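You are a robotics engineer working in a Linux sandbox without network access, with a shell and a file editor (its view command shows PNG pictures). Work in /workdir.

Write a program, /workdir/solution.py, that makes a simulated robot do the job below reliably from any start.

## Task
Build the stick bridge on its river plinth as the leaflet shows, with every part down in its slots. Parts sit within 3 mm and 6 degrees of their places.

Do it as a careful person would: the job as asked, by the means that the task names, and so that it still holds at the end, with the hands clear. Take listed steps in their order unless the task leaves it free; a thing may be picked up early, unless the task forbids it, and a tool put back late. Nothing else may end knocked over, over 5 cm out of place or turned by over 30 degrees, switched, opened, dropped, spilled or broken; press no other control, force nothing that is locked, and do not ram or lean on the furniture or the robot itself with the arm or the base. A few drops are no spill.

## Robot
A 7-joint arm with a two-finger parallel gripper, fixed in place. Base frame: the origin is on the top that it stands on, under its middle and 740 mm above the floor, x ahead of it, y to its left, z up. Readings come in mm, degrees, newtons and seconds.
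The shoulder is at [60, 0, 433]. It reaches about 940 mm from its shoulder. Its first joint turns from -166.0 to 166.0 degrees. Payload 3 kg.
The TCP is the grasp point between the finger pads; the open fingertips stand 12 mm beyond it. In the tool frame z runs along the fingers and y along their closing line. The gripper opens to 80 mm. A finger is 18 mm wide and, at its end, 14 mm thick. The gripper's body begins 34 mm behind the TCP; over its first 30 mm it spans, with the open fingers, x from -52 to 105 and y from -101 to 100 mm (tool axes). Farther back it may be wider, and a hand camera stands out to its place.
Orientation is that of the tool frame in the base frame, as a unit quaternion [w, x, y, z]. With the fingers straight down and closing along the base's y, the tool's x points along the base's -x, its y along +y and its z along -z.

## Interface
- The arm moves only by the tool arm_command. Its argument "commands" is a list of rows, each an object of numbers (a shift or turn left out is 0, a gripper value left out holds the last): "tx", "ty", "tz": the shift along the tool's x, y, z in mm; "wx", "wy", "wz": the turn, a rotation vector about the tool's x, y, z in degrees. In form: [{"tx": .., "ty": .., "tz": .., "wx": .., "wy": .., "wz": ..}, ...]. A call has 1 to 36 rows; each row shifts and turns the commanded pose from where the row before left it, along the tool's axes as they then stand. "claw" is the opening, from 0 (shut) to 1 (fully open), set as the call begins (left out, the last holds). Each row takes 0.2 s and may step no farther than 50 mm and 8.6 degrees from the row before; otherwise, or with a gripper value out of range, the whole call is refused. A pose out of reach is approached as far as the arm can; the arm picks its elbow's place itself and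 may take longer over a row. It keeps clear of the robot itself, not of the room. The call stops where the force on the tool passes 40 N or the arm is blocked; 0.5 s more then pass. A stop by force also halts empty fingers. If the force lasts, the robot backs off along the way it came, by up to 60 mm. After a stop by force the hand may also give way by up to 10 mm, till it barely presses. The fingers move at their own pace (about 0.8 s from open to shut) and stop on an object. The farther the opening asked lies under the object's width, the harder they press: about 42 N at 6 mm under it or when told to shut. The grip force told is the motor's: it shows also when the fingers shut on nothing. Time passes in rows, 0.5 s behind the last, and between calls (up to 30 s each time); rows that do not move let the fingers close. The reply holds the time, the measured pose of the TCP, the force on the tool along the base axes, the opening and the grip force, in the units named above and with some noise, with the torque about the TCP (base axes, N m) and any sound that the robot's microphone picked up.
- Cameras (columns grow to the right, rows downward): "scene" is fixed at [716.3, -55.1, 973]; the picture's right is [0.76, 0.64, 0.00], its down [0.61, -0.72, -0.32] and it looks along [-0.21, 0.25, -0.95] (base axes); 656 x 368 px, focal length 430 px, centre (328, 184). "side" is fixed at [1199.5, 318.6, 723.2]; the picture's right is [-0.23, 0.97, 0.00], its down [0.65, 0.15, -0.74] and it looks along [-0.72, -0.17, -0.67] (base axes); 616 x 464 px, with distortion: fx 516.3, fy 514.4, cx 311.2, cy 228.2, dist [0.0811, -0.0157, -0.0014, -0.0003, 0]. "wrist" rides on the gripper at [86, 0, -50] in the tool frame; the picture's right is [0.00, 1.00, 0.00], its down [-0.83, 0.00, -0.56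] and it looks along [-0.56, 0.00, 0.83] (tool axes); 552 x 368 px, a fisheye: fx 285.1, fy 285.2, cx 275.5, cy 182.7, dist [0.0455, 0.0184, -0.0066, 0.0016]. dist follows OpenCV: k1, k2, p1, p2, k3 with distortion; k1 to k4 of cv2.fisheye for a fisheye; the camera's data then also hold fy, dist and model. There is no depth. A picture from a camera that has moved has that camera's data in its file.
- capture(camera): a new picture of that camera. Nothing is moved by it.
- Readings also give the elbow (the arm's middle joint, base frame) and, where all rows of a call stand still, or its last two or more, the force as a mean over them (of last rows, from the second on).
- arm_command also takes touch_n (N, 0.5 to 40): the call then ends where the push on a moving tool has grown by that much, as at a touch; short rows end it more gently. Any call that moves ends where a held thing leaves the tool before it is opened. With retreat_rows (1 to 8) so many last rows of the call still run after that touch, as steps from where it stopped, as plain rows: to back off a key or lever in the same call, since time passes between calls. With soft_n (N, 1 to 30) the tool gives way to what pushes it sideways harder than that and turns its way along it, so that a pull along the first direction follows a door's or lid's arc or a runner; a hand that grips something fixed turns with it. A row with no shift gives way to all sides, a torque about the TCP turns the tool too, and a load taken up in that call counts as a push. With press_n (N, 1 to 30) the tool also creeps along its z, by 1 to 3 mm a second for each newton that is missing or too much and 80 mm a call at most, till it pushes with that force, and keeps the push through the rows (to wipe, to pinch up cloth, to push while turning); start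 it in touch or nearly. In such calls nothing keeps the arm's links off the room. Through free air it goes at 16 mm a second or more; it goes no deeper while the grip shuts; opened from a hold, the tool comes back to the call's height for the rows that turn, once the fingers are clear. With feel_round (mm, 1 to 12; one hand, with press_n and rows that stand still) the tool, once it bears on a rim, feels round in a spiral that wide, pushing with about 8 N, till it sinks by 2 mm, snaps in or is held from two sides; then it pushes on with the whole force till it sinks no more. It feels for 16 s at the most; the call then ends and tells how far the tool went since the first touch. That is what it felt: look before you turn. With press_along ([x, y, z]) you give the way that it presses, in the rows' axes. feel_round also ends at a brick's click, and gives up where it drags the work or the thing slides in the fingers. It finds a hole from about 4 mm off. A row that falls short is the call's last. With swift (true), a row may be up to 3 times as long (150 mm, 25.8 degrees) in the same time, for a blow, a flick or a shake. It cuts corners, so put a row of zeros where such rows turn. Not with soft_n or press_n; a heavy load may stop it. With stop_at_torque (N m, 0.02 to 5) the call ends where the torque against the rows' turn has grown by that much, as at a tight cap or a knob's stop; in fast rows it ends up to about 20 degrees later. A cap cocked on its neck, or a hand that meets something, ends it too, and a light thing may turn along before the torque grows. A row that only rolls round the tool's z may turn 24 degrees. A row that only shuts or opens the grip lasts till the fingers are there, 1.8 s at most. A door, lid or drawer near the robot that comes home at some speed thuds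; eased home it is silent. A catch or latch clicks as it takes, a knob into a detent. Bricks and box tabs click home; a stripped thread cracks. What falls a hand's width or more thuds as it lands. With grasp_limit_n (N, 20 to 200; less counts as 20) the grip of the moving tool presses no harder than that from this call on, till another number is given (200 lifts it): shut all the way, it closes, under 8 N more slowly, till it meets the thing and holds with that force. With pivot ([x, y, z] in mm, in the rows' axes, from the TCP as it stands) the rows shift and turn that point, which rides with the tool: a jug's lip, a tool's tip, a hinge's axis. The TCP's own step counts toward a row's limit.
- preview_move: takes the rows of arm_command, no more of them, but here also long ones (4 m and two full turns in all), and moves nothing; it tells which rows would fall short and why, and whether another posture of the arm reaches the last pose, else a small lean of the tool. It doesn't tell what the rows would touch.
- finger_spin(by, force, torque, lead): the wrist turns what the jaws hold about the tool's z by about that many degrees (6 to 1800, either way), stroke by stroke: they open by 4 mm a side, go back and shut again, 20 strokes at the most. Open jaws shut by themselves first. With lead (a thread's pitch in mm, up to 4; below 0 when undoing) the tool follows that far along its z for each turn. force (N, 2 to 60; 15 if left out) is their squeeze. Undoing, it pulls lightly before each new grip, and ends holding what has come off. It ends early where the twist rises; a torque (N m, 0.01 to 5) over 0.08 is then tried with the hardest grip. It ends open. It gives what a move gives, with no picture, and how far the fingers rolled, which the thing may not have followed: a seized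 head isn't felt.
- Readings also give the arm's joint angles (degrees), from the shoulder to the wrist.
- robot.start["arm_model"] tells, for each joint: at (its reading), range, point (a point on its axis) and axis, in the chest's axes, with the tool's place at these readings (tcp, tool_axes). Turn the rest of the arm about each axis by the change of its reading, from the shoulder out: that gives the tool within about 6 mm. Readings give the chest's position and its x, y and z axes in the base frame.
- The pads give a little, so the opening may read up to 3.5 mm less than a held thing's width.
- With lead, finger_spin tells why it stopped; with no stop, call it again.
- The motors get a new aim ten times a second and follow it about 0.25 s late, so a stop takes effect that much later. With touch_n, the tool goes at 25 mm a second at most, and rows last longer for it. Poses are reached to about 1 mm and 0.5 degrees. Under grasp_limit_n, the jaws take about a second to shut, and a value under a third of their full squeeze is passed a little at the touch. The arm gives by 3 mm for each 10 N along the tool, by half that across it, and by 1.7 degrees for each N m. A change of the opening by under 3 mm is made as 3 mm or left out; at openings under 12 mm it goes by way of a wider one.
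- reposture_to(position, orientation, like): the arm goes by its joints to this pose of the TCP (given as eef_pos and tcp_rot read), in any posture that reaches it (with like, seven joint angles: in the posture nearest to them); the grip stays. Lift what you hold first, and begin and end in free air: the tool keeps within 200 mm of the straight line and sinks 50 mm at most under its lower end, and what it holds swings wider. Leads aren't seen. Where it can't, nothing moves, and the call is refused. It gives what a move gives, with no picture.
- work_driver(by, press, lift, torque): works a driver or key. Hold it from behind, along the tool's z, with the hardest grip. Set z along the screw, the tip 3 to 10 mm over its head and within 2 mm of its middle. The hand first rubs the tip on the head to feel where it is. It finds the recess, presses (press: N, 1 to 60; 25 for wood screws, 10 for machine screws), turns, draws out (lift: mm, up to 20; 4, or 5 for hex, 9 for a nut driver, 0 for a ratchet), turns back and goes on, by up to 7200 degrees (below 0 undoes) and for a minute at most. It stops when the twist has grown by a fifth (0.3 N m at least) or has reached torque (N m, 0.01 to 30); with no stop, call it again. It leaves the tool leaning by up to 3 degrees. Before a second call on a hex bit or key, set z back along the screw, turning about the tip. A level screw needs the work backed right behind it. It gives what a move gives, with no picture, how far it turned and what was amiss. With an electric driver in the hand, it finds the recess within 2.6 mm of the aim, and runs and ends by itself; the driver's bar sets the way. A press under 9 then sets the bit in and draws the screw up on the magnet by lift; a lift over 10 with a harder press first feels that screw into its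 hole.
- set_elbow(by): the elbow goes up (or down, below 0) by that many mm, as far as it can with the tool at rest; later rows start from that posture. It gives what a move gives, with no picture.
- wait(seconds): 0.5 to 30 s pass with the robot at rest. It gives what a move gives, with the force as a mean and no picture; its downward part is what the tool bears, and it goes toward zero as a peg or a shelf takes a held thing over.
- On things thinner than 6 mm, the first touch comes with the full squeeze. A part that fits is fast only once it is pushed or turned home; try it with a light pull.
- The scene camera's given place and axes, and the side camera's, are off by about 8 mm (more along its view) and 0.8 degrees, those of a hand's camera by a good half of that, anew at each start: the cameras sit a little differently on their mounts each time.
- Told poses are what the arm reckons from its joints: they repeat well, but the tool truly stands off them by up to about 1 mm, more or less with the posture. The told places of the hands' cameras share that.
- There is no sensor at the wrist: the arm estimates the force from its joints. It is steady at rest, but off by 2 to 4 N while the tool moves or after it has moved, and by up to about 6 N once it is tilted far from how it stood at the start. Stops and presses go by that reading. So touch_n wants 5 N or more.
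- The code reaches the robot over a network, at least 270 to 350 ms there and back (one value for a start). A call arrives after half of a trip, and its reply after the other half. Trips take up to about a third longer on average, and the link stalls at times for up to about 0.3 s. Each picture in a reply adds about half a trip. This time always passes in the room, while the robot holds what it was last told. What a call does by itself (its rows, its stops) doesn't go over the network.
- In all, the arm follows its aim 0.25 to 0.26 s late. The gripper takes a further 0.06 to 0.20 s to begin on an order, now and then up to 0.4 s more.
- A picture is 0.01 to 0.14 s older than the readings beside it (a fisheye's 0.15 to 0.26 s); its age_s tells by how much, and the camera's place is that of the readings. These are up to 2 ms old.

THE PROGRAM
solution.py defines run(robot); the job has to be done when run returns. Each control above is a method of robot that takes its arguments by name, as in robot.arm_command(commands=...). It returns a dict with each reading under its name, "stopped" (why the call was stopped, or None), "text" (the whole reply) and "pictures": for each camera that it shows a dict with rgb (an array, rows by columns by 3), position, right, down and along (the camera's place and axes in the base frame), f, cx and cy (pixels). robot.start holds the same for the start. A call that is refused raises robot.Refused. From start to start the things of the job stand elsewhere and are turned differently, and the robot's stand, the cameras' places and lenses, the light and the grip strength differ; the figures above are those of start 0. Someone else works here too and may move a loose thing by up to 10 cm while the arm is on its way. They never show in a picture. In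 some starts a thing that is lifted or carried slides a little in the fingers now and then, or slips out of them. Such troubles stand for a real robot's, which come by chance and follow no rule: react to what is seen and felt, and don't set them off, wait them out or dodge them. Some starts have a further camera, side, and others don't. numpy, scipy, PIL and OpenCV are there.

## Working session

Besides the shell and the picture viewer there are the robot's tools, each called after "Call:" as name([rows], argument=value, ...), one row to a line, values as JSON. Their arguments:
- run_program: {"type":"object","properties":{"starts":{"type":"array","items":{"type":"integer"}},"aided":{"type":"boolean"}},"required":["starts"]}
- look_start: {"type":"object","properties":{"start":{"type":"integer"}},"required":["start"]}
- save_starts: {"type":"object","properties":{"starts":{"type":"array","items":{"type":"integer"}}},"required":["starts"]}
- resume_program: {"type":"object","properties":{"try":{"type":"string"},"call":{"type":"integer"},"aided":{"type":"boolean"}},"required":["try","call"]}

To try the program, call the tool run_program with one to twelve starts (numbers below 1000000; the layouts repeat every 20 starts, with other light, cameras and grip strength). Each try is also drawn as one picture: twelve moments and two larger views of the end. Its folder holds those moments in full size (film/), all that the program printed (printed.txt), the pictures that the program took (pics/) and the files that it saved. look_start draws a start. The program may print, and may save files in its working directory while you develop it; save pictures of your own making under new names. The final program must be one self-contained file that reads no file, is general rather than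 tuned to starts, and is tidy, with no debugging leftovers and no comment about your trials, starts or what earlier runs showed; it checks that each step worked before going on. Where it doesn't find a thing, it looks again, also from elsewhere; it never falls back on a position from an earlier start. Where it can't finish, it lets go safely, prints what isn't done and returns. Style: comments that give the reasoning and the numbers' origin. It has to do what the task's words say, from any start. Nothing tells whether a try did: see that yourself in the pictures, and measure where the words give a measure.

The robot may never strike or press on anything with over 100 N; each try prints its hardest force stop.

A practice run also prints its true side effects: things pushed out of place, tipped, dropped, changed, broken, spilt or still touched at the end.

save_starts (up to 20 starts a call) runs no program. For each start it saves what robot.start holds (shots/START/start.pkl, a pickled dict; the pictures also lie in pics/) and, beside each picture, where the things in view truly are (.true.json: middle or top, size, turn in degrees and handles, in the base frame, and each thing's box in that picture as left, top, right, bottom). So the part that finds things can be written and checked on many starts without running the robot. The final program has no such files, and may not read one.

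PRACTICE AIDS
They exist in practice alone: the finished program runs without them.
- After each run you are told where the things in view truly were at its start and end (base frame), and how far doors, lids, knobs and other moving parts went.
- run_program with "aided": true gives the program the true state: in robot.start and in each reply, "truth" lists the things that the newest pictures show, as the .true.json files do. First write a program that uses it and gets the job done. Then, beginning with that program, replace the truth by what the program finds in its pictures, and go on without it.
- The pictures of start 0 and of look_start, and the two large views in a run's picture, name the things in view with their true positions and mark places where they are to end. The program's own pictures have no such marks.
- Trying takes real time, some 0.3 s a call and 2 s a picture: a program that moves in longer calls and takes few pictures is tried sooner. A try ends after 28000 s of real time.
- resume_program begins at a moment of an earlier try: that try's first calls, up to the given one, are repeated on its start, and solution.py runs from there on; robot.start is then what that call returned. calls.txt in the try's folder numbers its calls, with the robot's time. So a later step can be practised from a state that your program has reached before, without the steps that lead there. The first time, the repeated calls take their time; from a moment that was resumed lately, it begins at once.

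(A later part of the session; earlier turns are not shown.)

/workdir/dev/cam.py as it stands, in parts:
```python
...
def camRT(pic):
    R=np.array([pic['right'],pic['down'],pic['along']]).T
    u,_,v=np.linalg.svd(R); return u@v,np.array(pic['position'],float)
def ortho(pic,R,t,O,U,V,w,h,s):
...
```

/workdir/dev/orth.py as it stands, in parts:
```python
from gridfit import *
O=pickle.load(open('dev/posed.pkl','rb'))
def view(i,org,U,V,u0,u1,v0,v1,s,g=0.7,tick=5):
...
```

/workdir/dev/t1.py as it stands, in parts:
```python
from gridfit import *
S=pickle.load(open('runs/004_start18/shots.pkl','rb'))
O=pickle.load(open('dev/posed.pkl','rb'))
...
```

```bash
cd /workdir; mkdir -p src; cat > src/a_geometry.py <<'E'
"""Builds the stick bridge in the leaflet's order: piers, decks, trusses, ties.

The kit's fits have about 0.5 mm of play and 1 mm bevels, while the hand camera's told place is
several mm off. So the program first measures the camera's mount against the plinth, and then
measures every part by fitting the edges of its model to pictures: where it lies, how it sits in
the fingers, where its slots are, and where it has ended up.

Lengths are in mm and angles in degrees. A pose is a 4 x 4 matrix, in the base frame unless said.
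"""
import itertools

import cv2
import numpy as np
from scipy.spatial import ConvexHull
from scipy.spatial.transform import Rotation


# ------------------------------------------------------------------------------------------ poses

def pose(shift=(0, 0, 0), turn=(0, 0, 0)):
    """The pose with this shift and this rotation vector."""
    T = np.eye(4)
    T[:3, :3] = cv2.Rodrigues(np.radians(np.asarray(turn, float)))[0]
    T[:3, 3] = shift
    return T


def inv(T):
    return np.linalg.inv(T)


def moved(T, points):
    return points @ T[:3, :3].T + T[:3, 3]


def turn_of(T):
    return Rotation.from_matrix(T[:3, :3]).as_rotvec(degrees=True)


def heading(v):
    return np.degrees(np.arctan2(v[1], v[0]))


def wrap(angle):
    return (angle + 180) % 360 - 180


def unit(v):
    return v / (np.linalg.norm(v, axis=-1, keepdims=True) + 1e-12)


def raised(T, dz):
    return pose((0, 0, dz)) @ T


def apart(A, B):
    """Distance and angle between two poses."""
    return np.linalg.norm(A[:3, 3] - B[:3, 3]), np.linalg.norm(turn_of(inv(A) @ B))


def between(A, B, share):
    """The pose that lies this share of the way from A to B."""
    T = A @ pose(turn=share * turn_of(inv(A) @ B))
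    T[:3, 3] = A[:3, 3] + share * (B[:3, 3] - A[:3, 3])
    return T


def tool_pose(place, yaw, lean=0):
    """Fingers down, the camera looking toward the heading yaw; a lean over 0 lifts the camera."""
    return pose(place, (0, 0, yaw)) @ pose(turn=(0, 180 + lean, 0))


def yaw_of(tool):
    return heading(tool[:3, 1]) - 90


HALF_TURN = pose(turn=(0, 0, 180))


# ----------------------------------------------------------------------------------------- shapes

def prism(outline, axis, low, high):
    """The corners of a convex outline that is drawn out along an axis."""
    outline = np.array(outline, float)
    return np.vstack([np.insert(outline, axis, end, axis=1) for end in (low, high)])


def box(x, y, z):
    return np.array(list(itertools.product(x, y, z)), float)


def rounded(half_length, radius, middle=0):
    """The outline of a stick with round ends."""
    arc = np.radians(np.linspace(-90, 90, 7))
    return [(side * (half_length - radius + radius * np.cos(a)), middle + radius * np.sin(a))
            for side in (1, -1) for a in arc]


def both_sides(axis, *solids):
    mirror = np.where(np.arange(3) == axis, -1, 1)
    return [*solids, *(solid * mirror for solid in solids)]


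class Shape:
    """A union of convex solids, with points along its edges for fitting and for clearance tests.

    marks are further edges that show in a picture: pairs of end points on a face that looks up.
    """

    def __init__(self, solids, marks=(), spacing=2.5):
        hulls = [ConvexHull(solid) for solid in solids]
        faces = [np.unique(hull.equations.round(6), axis=0) for hull in hulls]
        most = max(map(len, faces))
        self.planes = np.array([np.resize(f, (most, 4)) for f in faces], np.float32)
        self.corners = np.vstack(solids)
        self.low, self.high = self.corners.min(0), self.corners.max(0)
        self.middle = (self.low + self.high) / 2
        self.radius = np.linalg.norm(self.high - self.middle)

        def along(a, b, *normals):
            n = max(1, round(np.linalg.norm(b - a) / spacing))
            return [np.r_[a + (b - a) * (i + 0.5) / n, unit(b - a), *normals] for i in range(n)]

        rows = []
        for hull in hulls:
            for i, corner in itertools.product(range(len(hull.simplices)), range(3)):
                j = hull.neighbors[i, corner]
                one, other = hull.equations[i, :3], hull.equations[j, :3]
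                if i < j and one @ other < 0.9999:
                    rows += along(*hull.points[np.delete(hull.simplices[i], corner)], one, other)
        rows = np.array(rows)
        self.skin = np.vstack([rows[:, :3], self.corners])
        # An edge that another solid covers or continues is no edge of the whole.
        at, one, other = rows[:, :3], rows[:, 6:9], rows[:, 9:]
        free = np.all([self.distance(at + 0.2 * unit(way)) > 0
                       for way in (one + other, one - other, other - one)], axis=0)
        rows = rows[free]
        sharp = np.sum(rows[:, 6:9] * rows[:, 9:], axis=1) < 0.5
        up = (0, 0, 1)
        drawn = [row for a, b in marks for row in along(np.array(a), np.array(b), up, up)]
        self.sharp = np.r_[sharp, np.ones(len(drawn), bool)]
        rows = np.vstack([rows, *drawn])
        self.points, self.tangents, self.normals = rows[:, :3], rows[:, 3:6], rows[:, 6:]

    def distance(self, points):
        """How far points lie outside (a lower bound; below 0 inside)."""
        sides = self.planes[..., :3] @ points.T.astype(np.float32) + self.planes[..., 3:]
        return sides.max(1).min(0)

    def hides(self, eye, points):
        """Whether the shape lies between the eye and each point."""
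        start = (self.planes[..., :3] @ eye + self.planes[..., 3])[..., None].astype(np.float32)
        rate = self.planes[..., :3] @ (points - eye).T.astype(np.float32)
        cut = -start / np.where(np.abs(rate) < 1e-6, 1e-6, rate)
        enter = np.where(rate <= -1e-6, cut, 0).max(1)
        leave = np.where(rate > -1e-6, cut, 1).min(1)
        return (enter < leave).any(0)


def clearance(shape, T, other, other_T):
    """The gap between two placed shapes; exact only where it is small."""
    gap = 50.0
    if np.linalg.norm(moved(T, shape.middle) - moved(other_T, other.middle)) \
            > shape.radius + other.radius + gap:
        return gap
    into = inv(other_T) @ T
    for solid, points in ((other, moved(into, shape.skin)), (shape, moved(inv(into), other.skin))):
        near = np.all((points > solid.low - 20) & (points < solid.high + 20), axis=1)
        gap = min(gap, solid.distance(points[near]).min() if near.any() else 20.0)
    return gap


# ---------------------------------------------------------------------------------------- the kit
# The sizes are those of the kit's parts, measured in close pictures to about 0.3 mm. Each part has
# x along it, y across it and z up, and looks the same after a half turn about z.

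BOARD_Z = 19        # top of the craft board over the table
BAY = 57            # the trusses' bay: ties are one bay apart and piers two
TRUSS_Y = 33        # middle of the piers' slots
POCKET_Z = 4        # floor of the plinth's pockets over its foot
PIER_SEAT = 30      # decks and trusses rest this high on a pier
TRUSS_TOP = 61      # top chord's top over the bottom chord's underside
TIE_TEETH = 7       # a tie's teeth reach this far under its stick


def plinth_shape():
    bank = prism([(125.5, 4), (125.5, 10), (126.5, 11), (145, 11), (145, 4)], 1, -55, 55)
    water = prism([(11.5, 4), (11.5, 10), (12.5, 11), (101.5, 11), (102.5, 10), (102.5, 4)],
                  1, -43.5, 43.5)
    rail = prism([(42.5, 4), (42.5, 10), (43.5, 11), (55, 11), (55, 4)], 0, -126.5, 126.5)
    marks = [((x * 125.7, y * 44, 11.01), (x * 125.7, y * 54, 11.01))      # green meets blue
             for x in (1, -1) for y in (1, -1)]
    for middle, side in itertools.product((-2 * BAY, 0, 2 * BAY), (1, -1)):  # the pockets' floors
        marks += [((middle - 10, side * 42.45, 4.01), (middle + 10, side * 42.45, 4.01)),
                  ((middle + side * 11.45, -41, 4.01), (middle + side * 11.45, 41, 4.01))]
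    return Shape([box((-145, 145), (-55, 55), (0, 4)), *both_sides(0, bank, water),
                  *both_sides(1, rail)], marks, spacing=3)


def pier_shape():
    outer = prism([(36.5, 30), (36.5, 39), (37.5, 40), (42, 40), (42, 30)], 1, -11, 11)
    inner = prism([(26, 30), (26, 39), (27, 40), (28.5, 40), (29.5, 39), (29.5, 30)], 1, -11, 11)
    rib = prism([(-1.5, 30), (-1.5, 35), (-0.7, 36), (0.7, 36), (1.5, 35), (1.5, 30)], 0, -26, 26)
    return Shape([box((-42, 42), (-11, 11), (0, 30)), rib, *both_sides(0, outer, inner)], spacing=2)


def deck_shape():
    runner = box((-55, 55), (16, 25), (0, 6))
    return Shape([box((-55, 55), (-25, 25), (6, 8)), *both_sides(1, runner)])


def truss_shape():
    """Its origin is on the underside of the bottom chord; two lugs hang 6 mm below that."""
    chords = [prism(rounded(127, 4, 4), 1, -3, 3), prism(rounded(89.5, 4, 57), 1, -3, 3)]
    braces = [prism([(foot - 4.5, 4), (foot + 4.5, 4), (head + 4.5, 57), (head - 4.5, 57)], 1, -1, 1)
              for foot, head in BAY * np.array([(0, 0.5), (1, 0.5), (1, 1.5), (2, 1.5)])]
    lugs = [prism([(x + side * u, z) for u, z in ((6.7, 61), (6.7, 64), (9, 66.5), (12, 66.5),
                                                  (12, 61))], 1, -3, 3)
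            for x, side in ((0, 1), (BAY, -1), (BAY, 1))]
    hanging = prism([(12, 0), (12, -3), (15, -6), (18, -6), (18, 0)], 1, -3, 3)
    return Shape([*chords, *both_sides(0, *braces, *lugs, hanging)])


def tie_shape():
    inner = prism([(22, 7), (22, 0), (26.5, 0), (29.5, 3), (29.5, 7)], 1, -6, 6)
    outer = prism([(44, 7), (44, 0), (39.5, 0), (36.5, 3), (36.5, 7)], 1, -6, 6)
    return Shape([prism(rounded(46, 6), 2, 7, 13), *both_sides(0, inner, outer)], spacing=1.5)


SHAPES = {'plinth': plinth_shape(), 'pier': pier_shape(), 'deck': deck_shape(),
          'truss': truss_shape(), 'tie': tie_shape()}
E
cat > src/b_vision.py <<'E'


# --------------------------------------------------------------------------------------- pictures

def camera_pose(picture):
    """The camera's told pose: x right, y down, z along its view."""
    T = pose(picture['position'])
    axes = np.column_stack([picture[name] for name in ('right', 'down', 'along')])
    T[:3, :3] = Rotation.from_matrix(axes).as_matrix()
    return T


def sample(image, pixels):
    """The image's values at pixels (any shape, last axis column and row); 0 outside."""
    flat = pixels.reshape(-1, 2).astype(np.float32)
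    grid = np.resize(flat, (len(flat) // 1024 + 1, 1024, 2))     # remap limits a side's length
    values = cv2.remap(image, grid, None, cv2.INTER_LINEAR)
    return values.reshape(-1, *image.shape[2:])[:len(flat)].reshape(pixels.shape[:-1] + image.shape[2:])


class View:
    """One picture, with the pose of its camera and the things of the robot that show in it."""

    def __init__(self, picture, camera, tool=None, blockers=()):
        self.picture, self.camera, self.tool, self.blockers = picture, camera, tool, list(blockers)
        self.rgb = cv2.GaussianBlur(picture['rgb'].astype(np.float32), (0, 0), 0.7)
        # Edges of colour count for more than edges of brightness, which shadows and grain make too.
        r, g, b = cv2.split(self.rgb)
        self.tones = cv2.merge([(r + g + b) / 3, 1.2 * (r - g), 1.5 * (g - b)])
        self.slopes = {}

    def pixels(self, points, frame=np.eye(4)):
        """Where points, given in a frame, show in the picture (OpenCV's lens models)."""
        x, y, z = np.moveaxis(moved(inv(self.camera) @ frame, points), -1, 0)
        p, k = self.picture, self.picture.get('dist', np.zeros(5))
        if p.get('model') == 'fisheye':
            r = np.hypot(x, y) + 1e-9
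            angle = np.minimum(np.arctan2(r, z), 1.5)
            scale = angle * np.polyval([*k[::-1], 1], angle ** 2) / r
        else:
            z = np.maximum(z, 1)
            r2 = np.minimum((x * x + y * y) / (z * z), 1)
            scale = (1 + r2 * (k[0] + r2 * k[1])) / z
        return np.stack([p['f'] * x * scale + p['cx'], p.get('fy', p['f']) * y * scale + p['cy']], -1)

    def shows(self, pixels, border=3):
        rows, columns = self.rgb.shape[:2]
        return np.all((pixels > border) & (pixels < (columns - 1 - border, rows - 1 - border)), -1)

    def hidden(self, points, frame, others):
        """Whether any of the placed shapes, or the hand, hides each point."""
        eye, hidden = self.camera[:3, 3], np.zeros(len(points), bool)
        points = moved(frame, points)
        rays = unit(points - eye)
        for shape, T in [*others, *self.blockers]:
            to_middle = moved(T, shape.middle) - eye
            near = ~hidden & (np.linalg.norm(np.cross(rays, to_middle), axis=1) < shape.radius)
            if near.any():
                into = inv(T)
                hidden[near] = shape.hides(moved(into, eye), moved(into, points[near]))
        return hidden

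    def edges(self, shape, T, others):
        """The shape's edge points that show in this picture, and the edges' directions there."""
        sight = unit(moved(inv(T), self.camera[:3, 3]) - shape.points)
        one, other = (np.sum(n * sight, 1) for n in np.split(shape.normals, 2, axis=1))
        outline = (one > 0) != (other > 0)
        # A face that is seen nearly edge-on is too thin a stripe to have two edges.
        crease = shape.sharp & (np.minimum(one, other) > 0.2)
        crosswise = np.abs(np.sum(shape.tangents * sight, 1)) < 0.95
        use = np.flatnonzero((outline | crease) & crosswise & self.shows(self.pixels(shape.points, T)))
        lifted = shape.points[use] + 0.15 * unit(shape.normals[use, :3] + shape.normals[use, 3:])
        use = use[~self.hidden(lifted, T, [(shape, T), *others])]
        return shape.points[use], shape.tangents[use]

    def across(self, points, tangents, T):
        """Pixels of edge points, with the unit vectors across their edges."""
        at = self.pixels(points, T)
        along = unit(self.pixels(points + 0.2 * tangents, T) - at)
        return at, along[..., ::-1] * (1, -1)

    def match(self, at, normal, reach):
        """How far across each edge the picture's own edge lies, and how clear that is (0 to 1)."""
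        steps = np.arange(-np.ceil(reach) - 2, np.ceil(reach) + 2.1, 0.5)
        lines = at[:, None] + steps[:, None] * normal[:, None]
        along = (normal[:, ::-1] * (1, -1))[:, None]
        profile = sum(sample(self.tones, lines + k * along) for k in (-1.2, 0, 1.2)) / 3
        slope = np.linalg.norm(profile[:, 2:] - profile[:, :-2], axis=2)
        slope /= 30 + profile[..., 0].mean(1, keepdims=True)
        before, here, after, steps = slope[:, :-2], slope[:, 1:-1], slope[:, 2:], steps[2:-2]
        merit = ((here >= before) & (here > after)) * np.minimum(here, 0.25) ** 0.7 \
            * np.exp(-(steps / reach) ** 2)
        pick = np.arange(len(at)), merit.argmax(1)
        before, here, after = before[pick], here[pick], after[pick]
        fine = np.clip(0.5 * (before - after) / (before - 2 * here + after - 1e-9), -1, 1)
        clear = np.clip((here - 0.02) / 0.05, 0, 1) * (merit[pick] > 0)
        return steps[pick[1]] + 0.5 * fine, clear * self.shows(lines[:, [0, -1]], 0).all(1)

    def edginess(self, at, normal, blur):
        """How much the picture has an edge of this direction near each pixel (0 to 1)."""
        if blur not in self.slopes:
            light = 30 + cv2.GaussianBlur(self.tones[..., 0], (0, 0), 3)
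            dx, dy = (cv2.Sobel(self.tones, -1, k, 1 - k) / 8 / light[..., None] for k in (1, 0))
            # With its angle doubled, an edge's direction can be averaged whichever side is lighter.
            field = cv2.merge([np.sum(dx * dx - dy * dy, 2), np.sum(2 * dx * dy, 2)])
            size = np.linalg.norm(field, axis=2, keepdims=True) + 1e-9
            field *= np.clip((np.sqrt(size) - 0.015) / 0.12, 0, 1) / size
            self.slopes[blur] = cv2.GaussianBlur(field, (0, 0), blur)
        field = sample(self.slopes[blur], at)
        x, y = normal[..., 0], normal[..., 1]
        return np.maximum(field[..., 0] * (x * x - y * y) + field[..., 1] * 2 * x * y, 0)


def adjust(shape, views, place, spread, others, reaches):
    """Fits a shape's edges to pictures; place(x, view) is its pose for the unknowns x.

    spread is how far each unknown may be expected to lie from 0; reaches, how many pixels away an
    edge is sought in each round. Gives x, and the share of the edges that were found in place.
    """
    spread = np.asarray(spread, float)
    x, share = np.zeros(len(spread)), 0.0
    nudges = np.eye(len(x)) * 0.01
    for reach in reaches:
        slopes, misses, clears = [], [], []
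        for view in views:
            T = place(x, view)
            points, tangents = view.edges(shape, T, others)
            if len(points):
                at, normal = view.across(points, tangents, T)
                miss, clear = view.match(at, normal, reach)
                slopes.append(np.column_stack(
                    [np.sum((view.pixels(points, place(x + d, view)) - at) * normal, 1) / 0.01
                     for d in nudges]))
                misses.append(miss)
                clears.append(clear)
        if sum(map(len, misses)) < 20:
            return x, 0.0
        slope, miss, clear = map(np.concatenate, (slopes, misses, clears))
        step = np.zeros(len(x))
        for scale in np.geomspace(reach, max(reach / 4, 0.5), 5):    # sheds wrong matches by degrees
            weight = clear / (1 + ((miss - slope @ step) / scale) ** 2) ** 2
            step = np.linalg.solve(slope.T @ (weight[:, None] * slope) + np.diag(spread ** -2),
                                   slope.T @ (weight * miss) - x / spread ** 2)
        x = x + step
        share = np.mean(clear * (np.abs(miss - slope @ step) < 1))
    return x, share


def fit(shape, T, views, others, spread, reaches=(4, 3, 2, 1.5)):
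    """The shape's pose near T; spread is for shifts and turns along its own axes, about its middle."""
    to_middle = T @ pose(shape.middle)
    back = pose(-shape.middle)

    def place(x, view=None):
        return to_middle @ pose(x[:3], x[3:]) @ back

    x, share = adjust(shape, views, place, spread, others, reaches)
    return place(x), share


def best_of(shape, poses, views, others, blur):
    """Of poses that lie near the first one, that whose edges meet most edges in the pictures."""
    poses = np.array(poses)
    score = np.zeros(len(poses))
    for view in views:
        points, tangents = view.edges(shape, poses[0], others)
        if len(points):
            every = len(points) // 200 + 1
            points, tangents = points[::every], tangents[::every]
            turns = poses[:, :3, :3].transpose(0, 2, 1)
            at, normal = view.across(points @ turns + poses[:, None, :3, 3], tangents @ turns, np.eye(4))
            score += every * view.edginess(at, normal, blur).sum(1)
    return poses[score.argmax()]
E
cat > src/c_hand.py <<'E'


# ---------------------------------------------------------------------------------------- the hand

def fingers(opening, margin=0):
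    """Both fingers in the tool frame: the pads, and the shanks that flare out behind them."""
    y, m = opening / 2, margin
    pad = box((-9 - m, 9 + m), (y - m / 2, y + 14 + m), (-11 - m, 12 + m))
    shank = prism([(y + 5 - m, -11), (y + 14 + m, -2), (y + 28 + m, -24), (y + 28 + m, -36),
                   (y + 5 - m, -36)], 0, -10 - m, 10 + m)
    return Shape(both_sides(1, pad, shank), spacing=3)
E
cat > dev/lib.py <<'E'
import glob,pickle,sys,time,json
exec(''.join(open(f).read() for f in sorted(glob.glob('/workdir/src/*.py'))))
def overlay(view,things,sc=3,crop=None,g=0.8,others=()):
    im=cv2.resize(np.clip((view.picture['rgb'][...,::-1]/255.)**g*255,0,255).astype(np.uint8),None,fx=sc,fy=sc,interpolation=cv2.INTER_CUBIC)
    for i,(sh,T) in enumerate(things):
        p,t=view.edges(sh,T,[o for j,o in enumerate(things) if j!=i]+list(others))
        if not len(p): continue
        at,n=view.across(p,t,T); m,c=view.match(at,n,1.5)
        for a,nn,mm,cc in zip(at,n,m,c):
            q=(a+0.5)*sc-0.5; tt=nn[::-1]*(1,-1)*sc*0.8
            col=(0,255,0) if abs(mm)<0.5 and cc>.5 else (255,255,0) if abs(mm)<1 and cc>.5 else (255,0,255)
            cv2.line(im,tuple(((q-tt)*16).astype(int)),tuple(((q+tt)*16).astype(int)),col,1,cv2.LINE_AA,4)
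    for sh,T in view.blockers:
        for a in view.pixels(sh.points,T): cv2.circle(im,tuple((a*sc).astype(int)),1,(0,0,255),-1)
    if crop: im=im[crop[2]*sc:crop[3]*sc,crop[0]*sc:crop[1]*sc]
    return im
def grid(ims,cols):
    h=max(i.shape[0] for i in ims);w=max(i.shape[1] for i in ims)
    ims=[cv2.copyMakeBorder(i,0,h-i.shape[0],0,w-i.shape[1],0) for i in ims]
    while len(ims)%cols: ims.append(np.zeros_like(ims[0]))
    return np.vstack([np.hstack(ims[i:i+cols]) for i in range(0,len(ims),cols)])
def vec(T): return np.r_[T[:3,3],turn_of(T)].round(2)
np.set_printoptions(suppress=True,linewidth=200)
E
cat > dev/t2.py <<'E'
from lib import *
O=pickle.load(open('dev/posed.pkl','rb'))
S=pickle.load(open('runs/004_start18/shots.pkl','rb'))
mount=pose((79.2,.5,-47.95),(-26.91,-26.61,87.06))
B=pose((520,-156,0))
K=[('plinth',0,45,19,0)]+[('pier',x,-85,19,0) for x in(-120,0,120)]+[('deck',218,y,27,90) for y in(-72,72)]+[('truss',x,5,27,90) for x in(-215,-280)]+[('tie',x,y,19,90) for x,y in((292,-65),(292,65),(342,0))]
things=[(SHAPES[k],B@pose((x,y,z),(0,0,a))) for k,x,y,z,a in K]
print({k:len(s.points) for k,s in SHAPES.items()})
V={}
for i,(p,C) in O.items():
    tool=C@inv(mount); V[i]=View(p,C,tool,[(fingers(S[i][2]['grip_width'],1),tool)])
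new=[]
for j,(sh,T) in enumerate(things):
    oth=things[:j]+things[j+1:]
    t0=time.time();T1,q=fit(sh,T,list(V.values()),oth,[3,3,3,3,3,3]); new.append((sh,T1))
    print(K[j],vec(inv(T)@T1),round(q,2),round(time.time()-t0,2))
    if j in(0,2,4,6,9):
      for i,v in V.items():
        n=len(v.edges(sh,T,oth)[0])
        if n>100:
            T2,q=fit(sh,T1,[v],oth,[3,3,.01,.01,.01,3]);T3,q3=fit(sh,T1,[v],oth,[3,3,3,3,3,3]); print('     ',i,n,vec(inv(T1)@T2)[[0,1,5]],round(q,2),vec(inv(T1)@T3))
cv2.imwrite('pics/a.png',grid([overlay(V[i],new,2) for i in (2,5,14,15,17,20)],2))
cv2.imwrite('pics/b.png',grid([overlay(V[i],new,2) for i in (23,25,28,30,32,34)],2))
E
python3 dev/t2.py
```

```text
{'plinth': 1206, 'pier': 580, 'deck': 364, 'truss': 1464, 'tie': 496}
('plinth', 0, 45, 19, 0) [ 0.   -0.01  0.01  0.05  0.    0.  ] 0.92 0.3
      0 494 [ 0.   -0.01 -0.01] 0.88 [ 0.03 -0.06 -0.08 -0.02  0.03 -0.03]
      1 333 [-0.14  0.03 -0.01] 1.0 [-0.26  0.05  0.31 -0.1   0.12 -0.02]
      2 494 [0.02 0.04 0.  ] 0.8 [ 0.02  1.2  -0.42 -1.26  0.01  0.01]
      3 333 [0.08 0.01 0.01] 0.99 [ 0.16 -0.02  0.23 -0.   -0.14 -0.02]
      4 328 [ 0.07  0.05 -0.03] 0.92 [ 0.02  0.06 -0.02 -0.01  0.02 -0.03]
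      5 334 [-0.09 -0.04  0.02] 0.95 [-0.1   0.01 -0.09  0.07 -0.03  0.02]
      6 454 [-0.01 -0.01  0.02] 0.9 [ 0.02 -0.02  0.05  0.04  0.    0.02]
      9 327 [-0.15 -0.02 -0.03] 1.0 [-0.24  0.01  0.09 -0.08  0.01 -0.03]
      12 162 [ 0.1  -0.04  0.02] 0.84 [ 0.12 -0.08 -0.19 -0.11  0.01  0.02]
      15 228 [-0.22  0.08  0.03] 0.92 [-0.12  0.29 -0.16  0.12  0.07  0.05]
      16 223 [ 0.01  0.01 -0.08] 0.93 [-0.18  0.22 -0.15 -0.    0.02 -0.07]
      17 164 [-0.04  0.47 -0.01] 0.84 [-1.    0.9  -0.22 -0.05  0.28  0.32]
      18 217 [ 0.34  0.07 -0.23] 0.89 [ 1.13 -1.04  0.33 -0.05 -0.06 -0.37]
      26 128 [-0.09  0.    0.04] 0.99 [-0.33  0.6  -0.48  0.33 -0.23 -0.1 ]
      28 371 [-0.01 -0.1  -0.02] 0.89 [-0.02 -0.14  0.1   0.08 -0.04 -0.04]
      29 392 [-0.06 -0.2  -0.02] 0.87 [ 0.15  0.16 -0.29  0.06 -0.01 -0.02]
      30 288 [ 0.08  0.02 -0.01] 0.84 [ 1.24  1.45 -1.1   0.47 -0.41 -0.4 ]
      31 544 [ 0.04  0.04 -0.01] 0.97 [0.07 0.05 0.05 0.07 0.01 0.  ]
      32 549 [ 0.08  0.03 -0.01] 0.97 [ 0.08  0.07  0.    0.06  0.01 -0.01]
      33 540 [ 0.1   0.03 -0.02] 0.97 [0.16 0.06 0.03 0.07 0.03 0.  ]
      34 526 [ 0.06  0.04 -0.02] 0.97 [ 0.09  0.07  0.03  0.07  0.02 -0.01]
('pier', -120, -85, 19, 0) [-0.02 -0.06 -0.11 -0.04 -0.04  0.02] 0.91 0.21
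('pier', 0, -85, 19, 0) [-0.04 -0.2  -0.11 -0.31  0.03 -0.01] 0.92 0.19
      0 262 [-0.07  0.1  -0.17] 0.9 [-0.01  0.53  0.08  0.77 -0.13 -0.05]
      1 279 [ 0.16  0.08 -0.16] 0.88 [ 0.4  -0.33 -0.53 -0.01 -0.02 -0.08]
      3 284 [-0.02 -0.    0.1 ] 0.89 [-0.17 -0.21 -0.35  0.09  0.03  0.03]
      4 115 [-0.22  0.28 -0.56] 0.92 [-0.59  0.22  0.07 -0.11  0.32 -0.79]
      9 155 [ 0.09 -0.12  0.02] 0.97 [ 0.13 -0.37 -0.05 -0.57  0.09 -0.15]
      12 276 [ 0.05 -0.05 -0.02] 0.92 [ 0.09 -0.06 -0.16  0.29 -0.14  0.12]
      13 244 [-0.07 -0.16  0.23] 0.88 [-0.09 -0.66 -0.02 -0.85  0.05  0.07]
      14 277 [ 0.1  -0.04 -0.03] 0.92 [ 0.13 -0.08 -0.17  0.02 -0.04 -0.04]
      15 188 [0.21 0.13 0.01] 0.99 [ 0.27  0.07 -0.11 -0.1  -0.04  0.  ]
('pier', 120, -85, 19, 0) [ 0.13 -0.06 -0.05 -0.09 -0.19 -0.02] 0.92 0.16
('deck', 218, -72, 27, 90) [-0.29 -0.03  0.14 -0.39  0.18 -0.08] 0.9 0.14
      0 188 [ 0.56  0.08 -0.11] 0.9 [-0.1  -0.95 -0.81 -0.16 -0.3   0.23]
      1 107 [-0.61  0.7  -0.14] 0.94 [-0.69 -0.12 -0.48  0.07 -0.21  0.17]
      15 104 [ 0.28  0.08 -0.47] 1.0 [ 0.32 -0.98 -0.52  0.07 -0.19 -0.06]
      16 104 [-0.03  0.04  0.  ] 1.0 [-0.73  0.05  0.46  0.19 -0.25  0.02]
      17 156 [0.42 0.   0.01] 0.88 [0.27 0.01 0.14 0.53 0.14 0.01]
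      18 162 [ 0.14 -0.05 -0.02] 0.9 [ 0.12 -0.07  0.05  0.25 -0.19 -0.03]
('deck', 218, 72, 27, 90) [ 0.32 -0.17 -0.12 -0.04  0.04 -0.06] 0.89 0.19
('truss', -215, 5, 27, 90) [ 0.01  0.02  0.39 -0.04 -0.06 -0.07] 0.78 0.37
      0 593 [-0.23  0.13 -0.2 ] 0.84 [ 0.01  0.21  0.03  0.76  0.05 -0.22]
      2 270 [ 0.2  -0.15  0.14] 0.82 [ 0.19 -0.6   0.28 -1.18  0.02  0.08]
      3 614 [ 0.16 -0.65  0.13] 0.81 [ 0.13 -0.69  0.13  0.47  0.08  0.25]
      24 889 [-0.02  0.07  0.01] 0.76 [-0.1   0.09  0.33  0.35  0.08  0.06]
      25 905 [ 0.03 -0.14  0.07] 0.7 [ 0.02 -0.1  -0.03  0.11  0.01  0.08]
      26 910 [ 0.01 -0.1   0.07] 0.72 [-0.22 -0.14  0.06  0.3   0.17  0.15]
      27 778 [-0.01 -0.19  0.1 ] 0.67 [-0.1   0.02  0.39  0.76  0.14  0.06]
      28 193 [ 0.03  0.06 -0.01] 0.89 [ 0.21 -0.06 -0.16 -0.1  -0.06 -0.03]
      29 237 [-0.26  0.01  0.03] 0.9 [ 0.42 -0.11 -0.14 -0.12 -0.21  0.01]
      30 849 [ 0.08 -0.03 -0.05] 0.81 [-0.02 -0.04 -0.09 -0.02  0.16 -0.03]
      31 147 [ 0.21 -0.14  0.42] 0.81 [-0.38 -0.87  0.2  -0.09 -0.11  0.39]
      32 147 [ 0.03 -0.4   0.4 ] 0.81 [-0.35 -0.91  0.18 -0.18 -0.05  0.39]
      33 147 [0.14 0.01 0.22] 0.82 [-0.42 -0.8   0.39 -0.11  0.04  0.31]
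      34 147 [0.18 0.04 0.24] 0.8 [-0.37 -0.72  0.37 -0.08  0.03  0.31]
('truss', -280, 5, 27, 90) [ 0.01  0.11  0.42  0.13 -0.   -0.09] 0.82 0.31
('tie', 292, -65, 19, 90) [-0.08 -0.22 -0.06 -0.95 -0.02 -0.06] 0.86 0.14
('tie', 292, 65, 19, 90) [-0.   -0.17 -0.07 -0.38 -0.   -0.  ] 0.89 0.17
      1 255 [0.07 0.75 0.19] 0.96 [ 0.05  0.93  0.01  0.67 -0.24  0.68]
      5 109 [ 0.36 -0.79  0.74] 0.84 [ 1.03 -1.86 -0.29 -1.99 -0.17  1.14]
      16 188 [ 0.2  -0.16  0.1 ] 0.98 [ 2.16 -0.94 -0.94 -0.63 -0.7   0.42]
      17 126 [ 0.01 -0.48 -0.49] 0.94 [ 1.97 -0.54  0.02  0.37 -1.4   0.48]
      18 236 [ 0.23 -0.36  0.03] 0.95 [ 1.74 -0.72 -0.3   0.28 -0.23  0.26]
      19 164 [-0.07  0.04 -0.04] 0.87 [ 0.23  0.16  0.16  0.55 -1.22 -0.02]
      20 164 [ 0.18 -0.   -0.1 ] 0.86 [ 0.31  0.08  0.3   0.34 -0.63 -0.05]
      21 251 [ 0.03 -0.1   0.04] 0.89 [-0.01  0.11 -0.03  1.45 -0.12  0.14]
      22 266 [0.01 0.42 0.13] 0.8 [ 0.    0.09 -0.15 -0.34 -0.07  0.2 ]
      23 238 [-0.05  0.27 -0.06] 0.75 [-0.08 -0.18 -0.33 -0.37 -0.27  0.27]
('tie', 342, 0, 19, 90) [-0.1  -0.13 -0.11 -0.4   0.08 -0.14] 0.84 0.13
```

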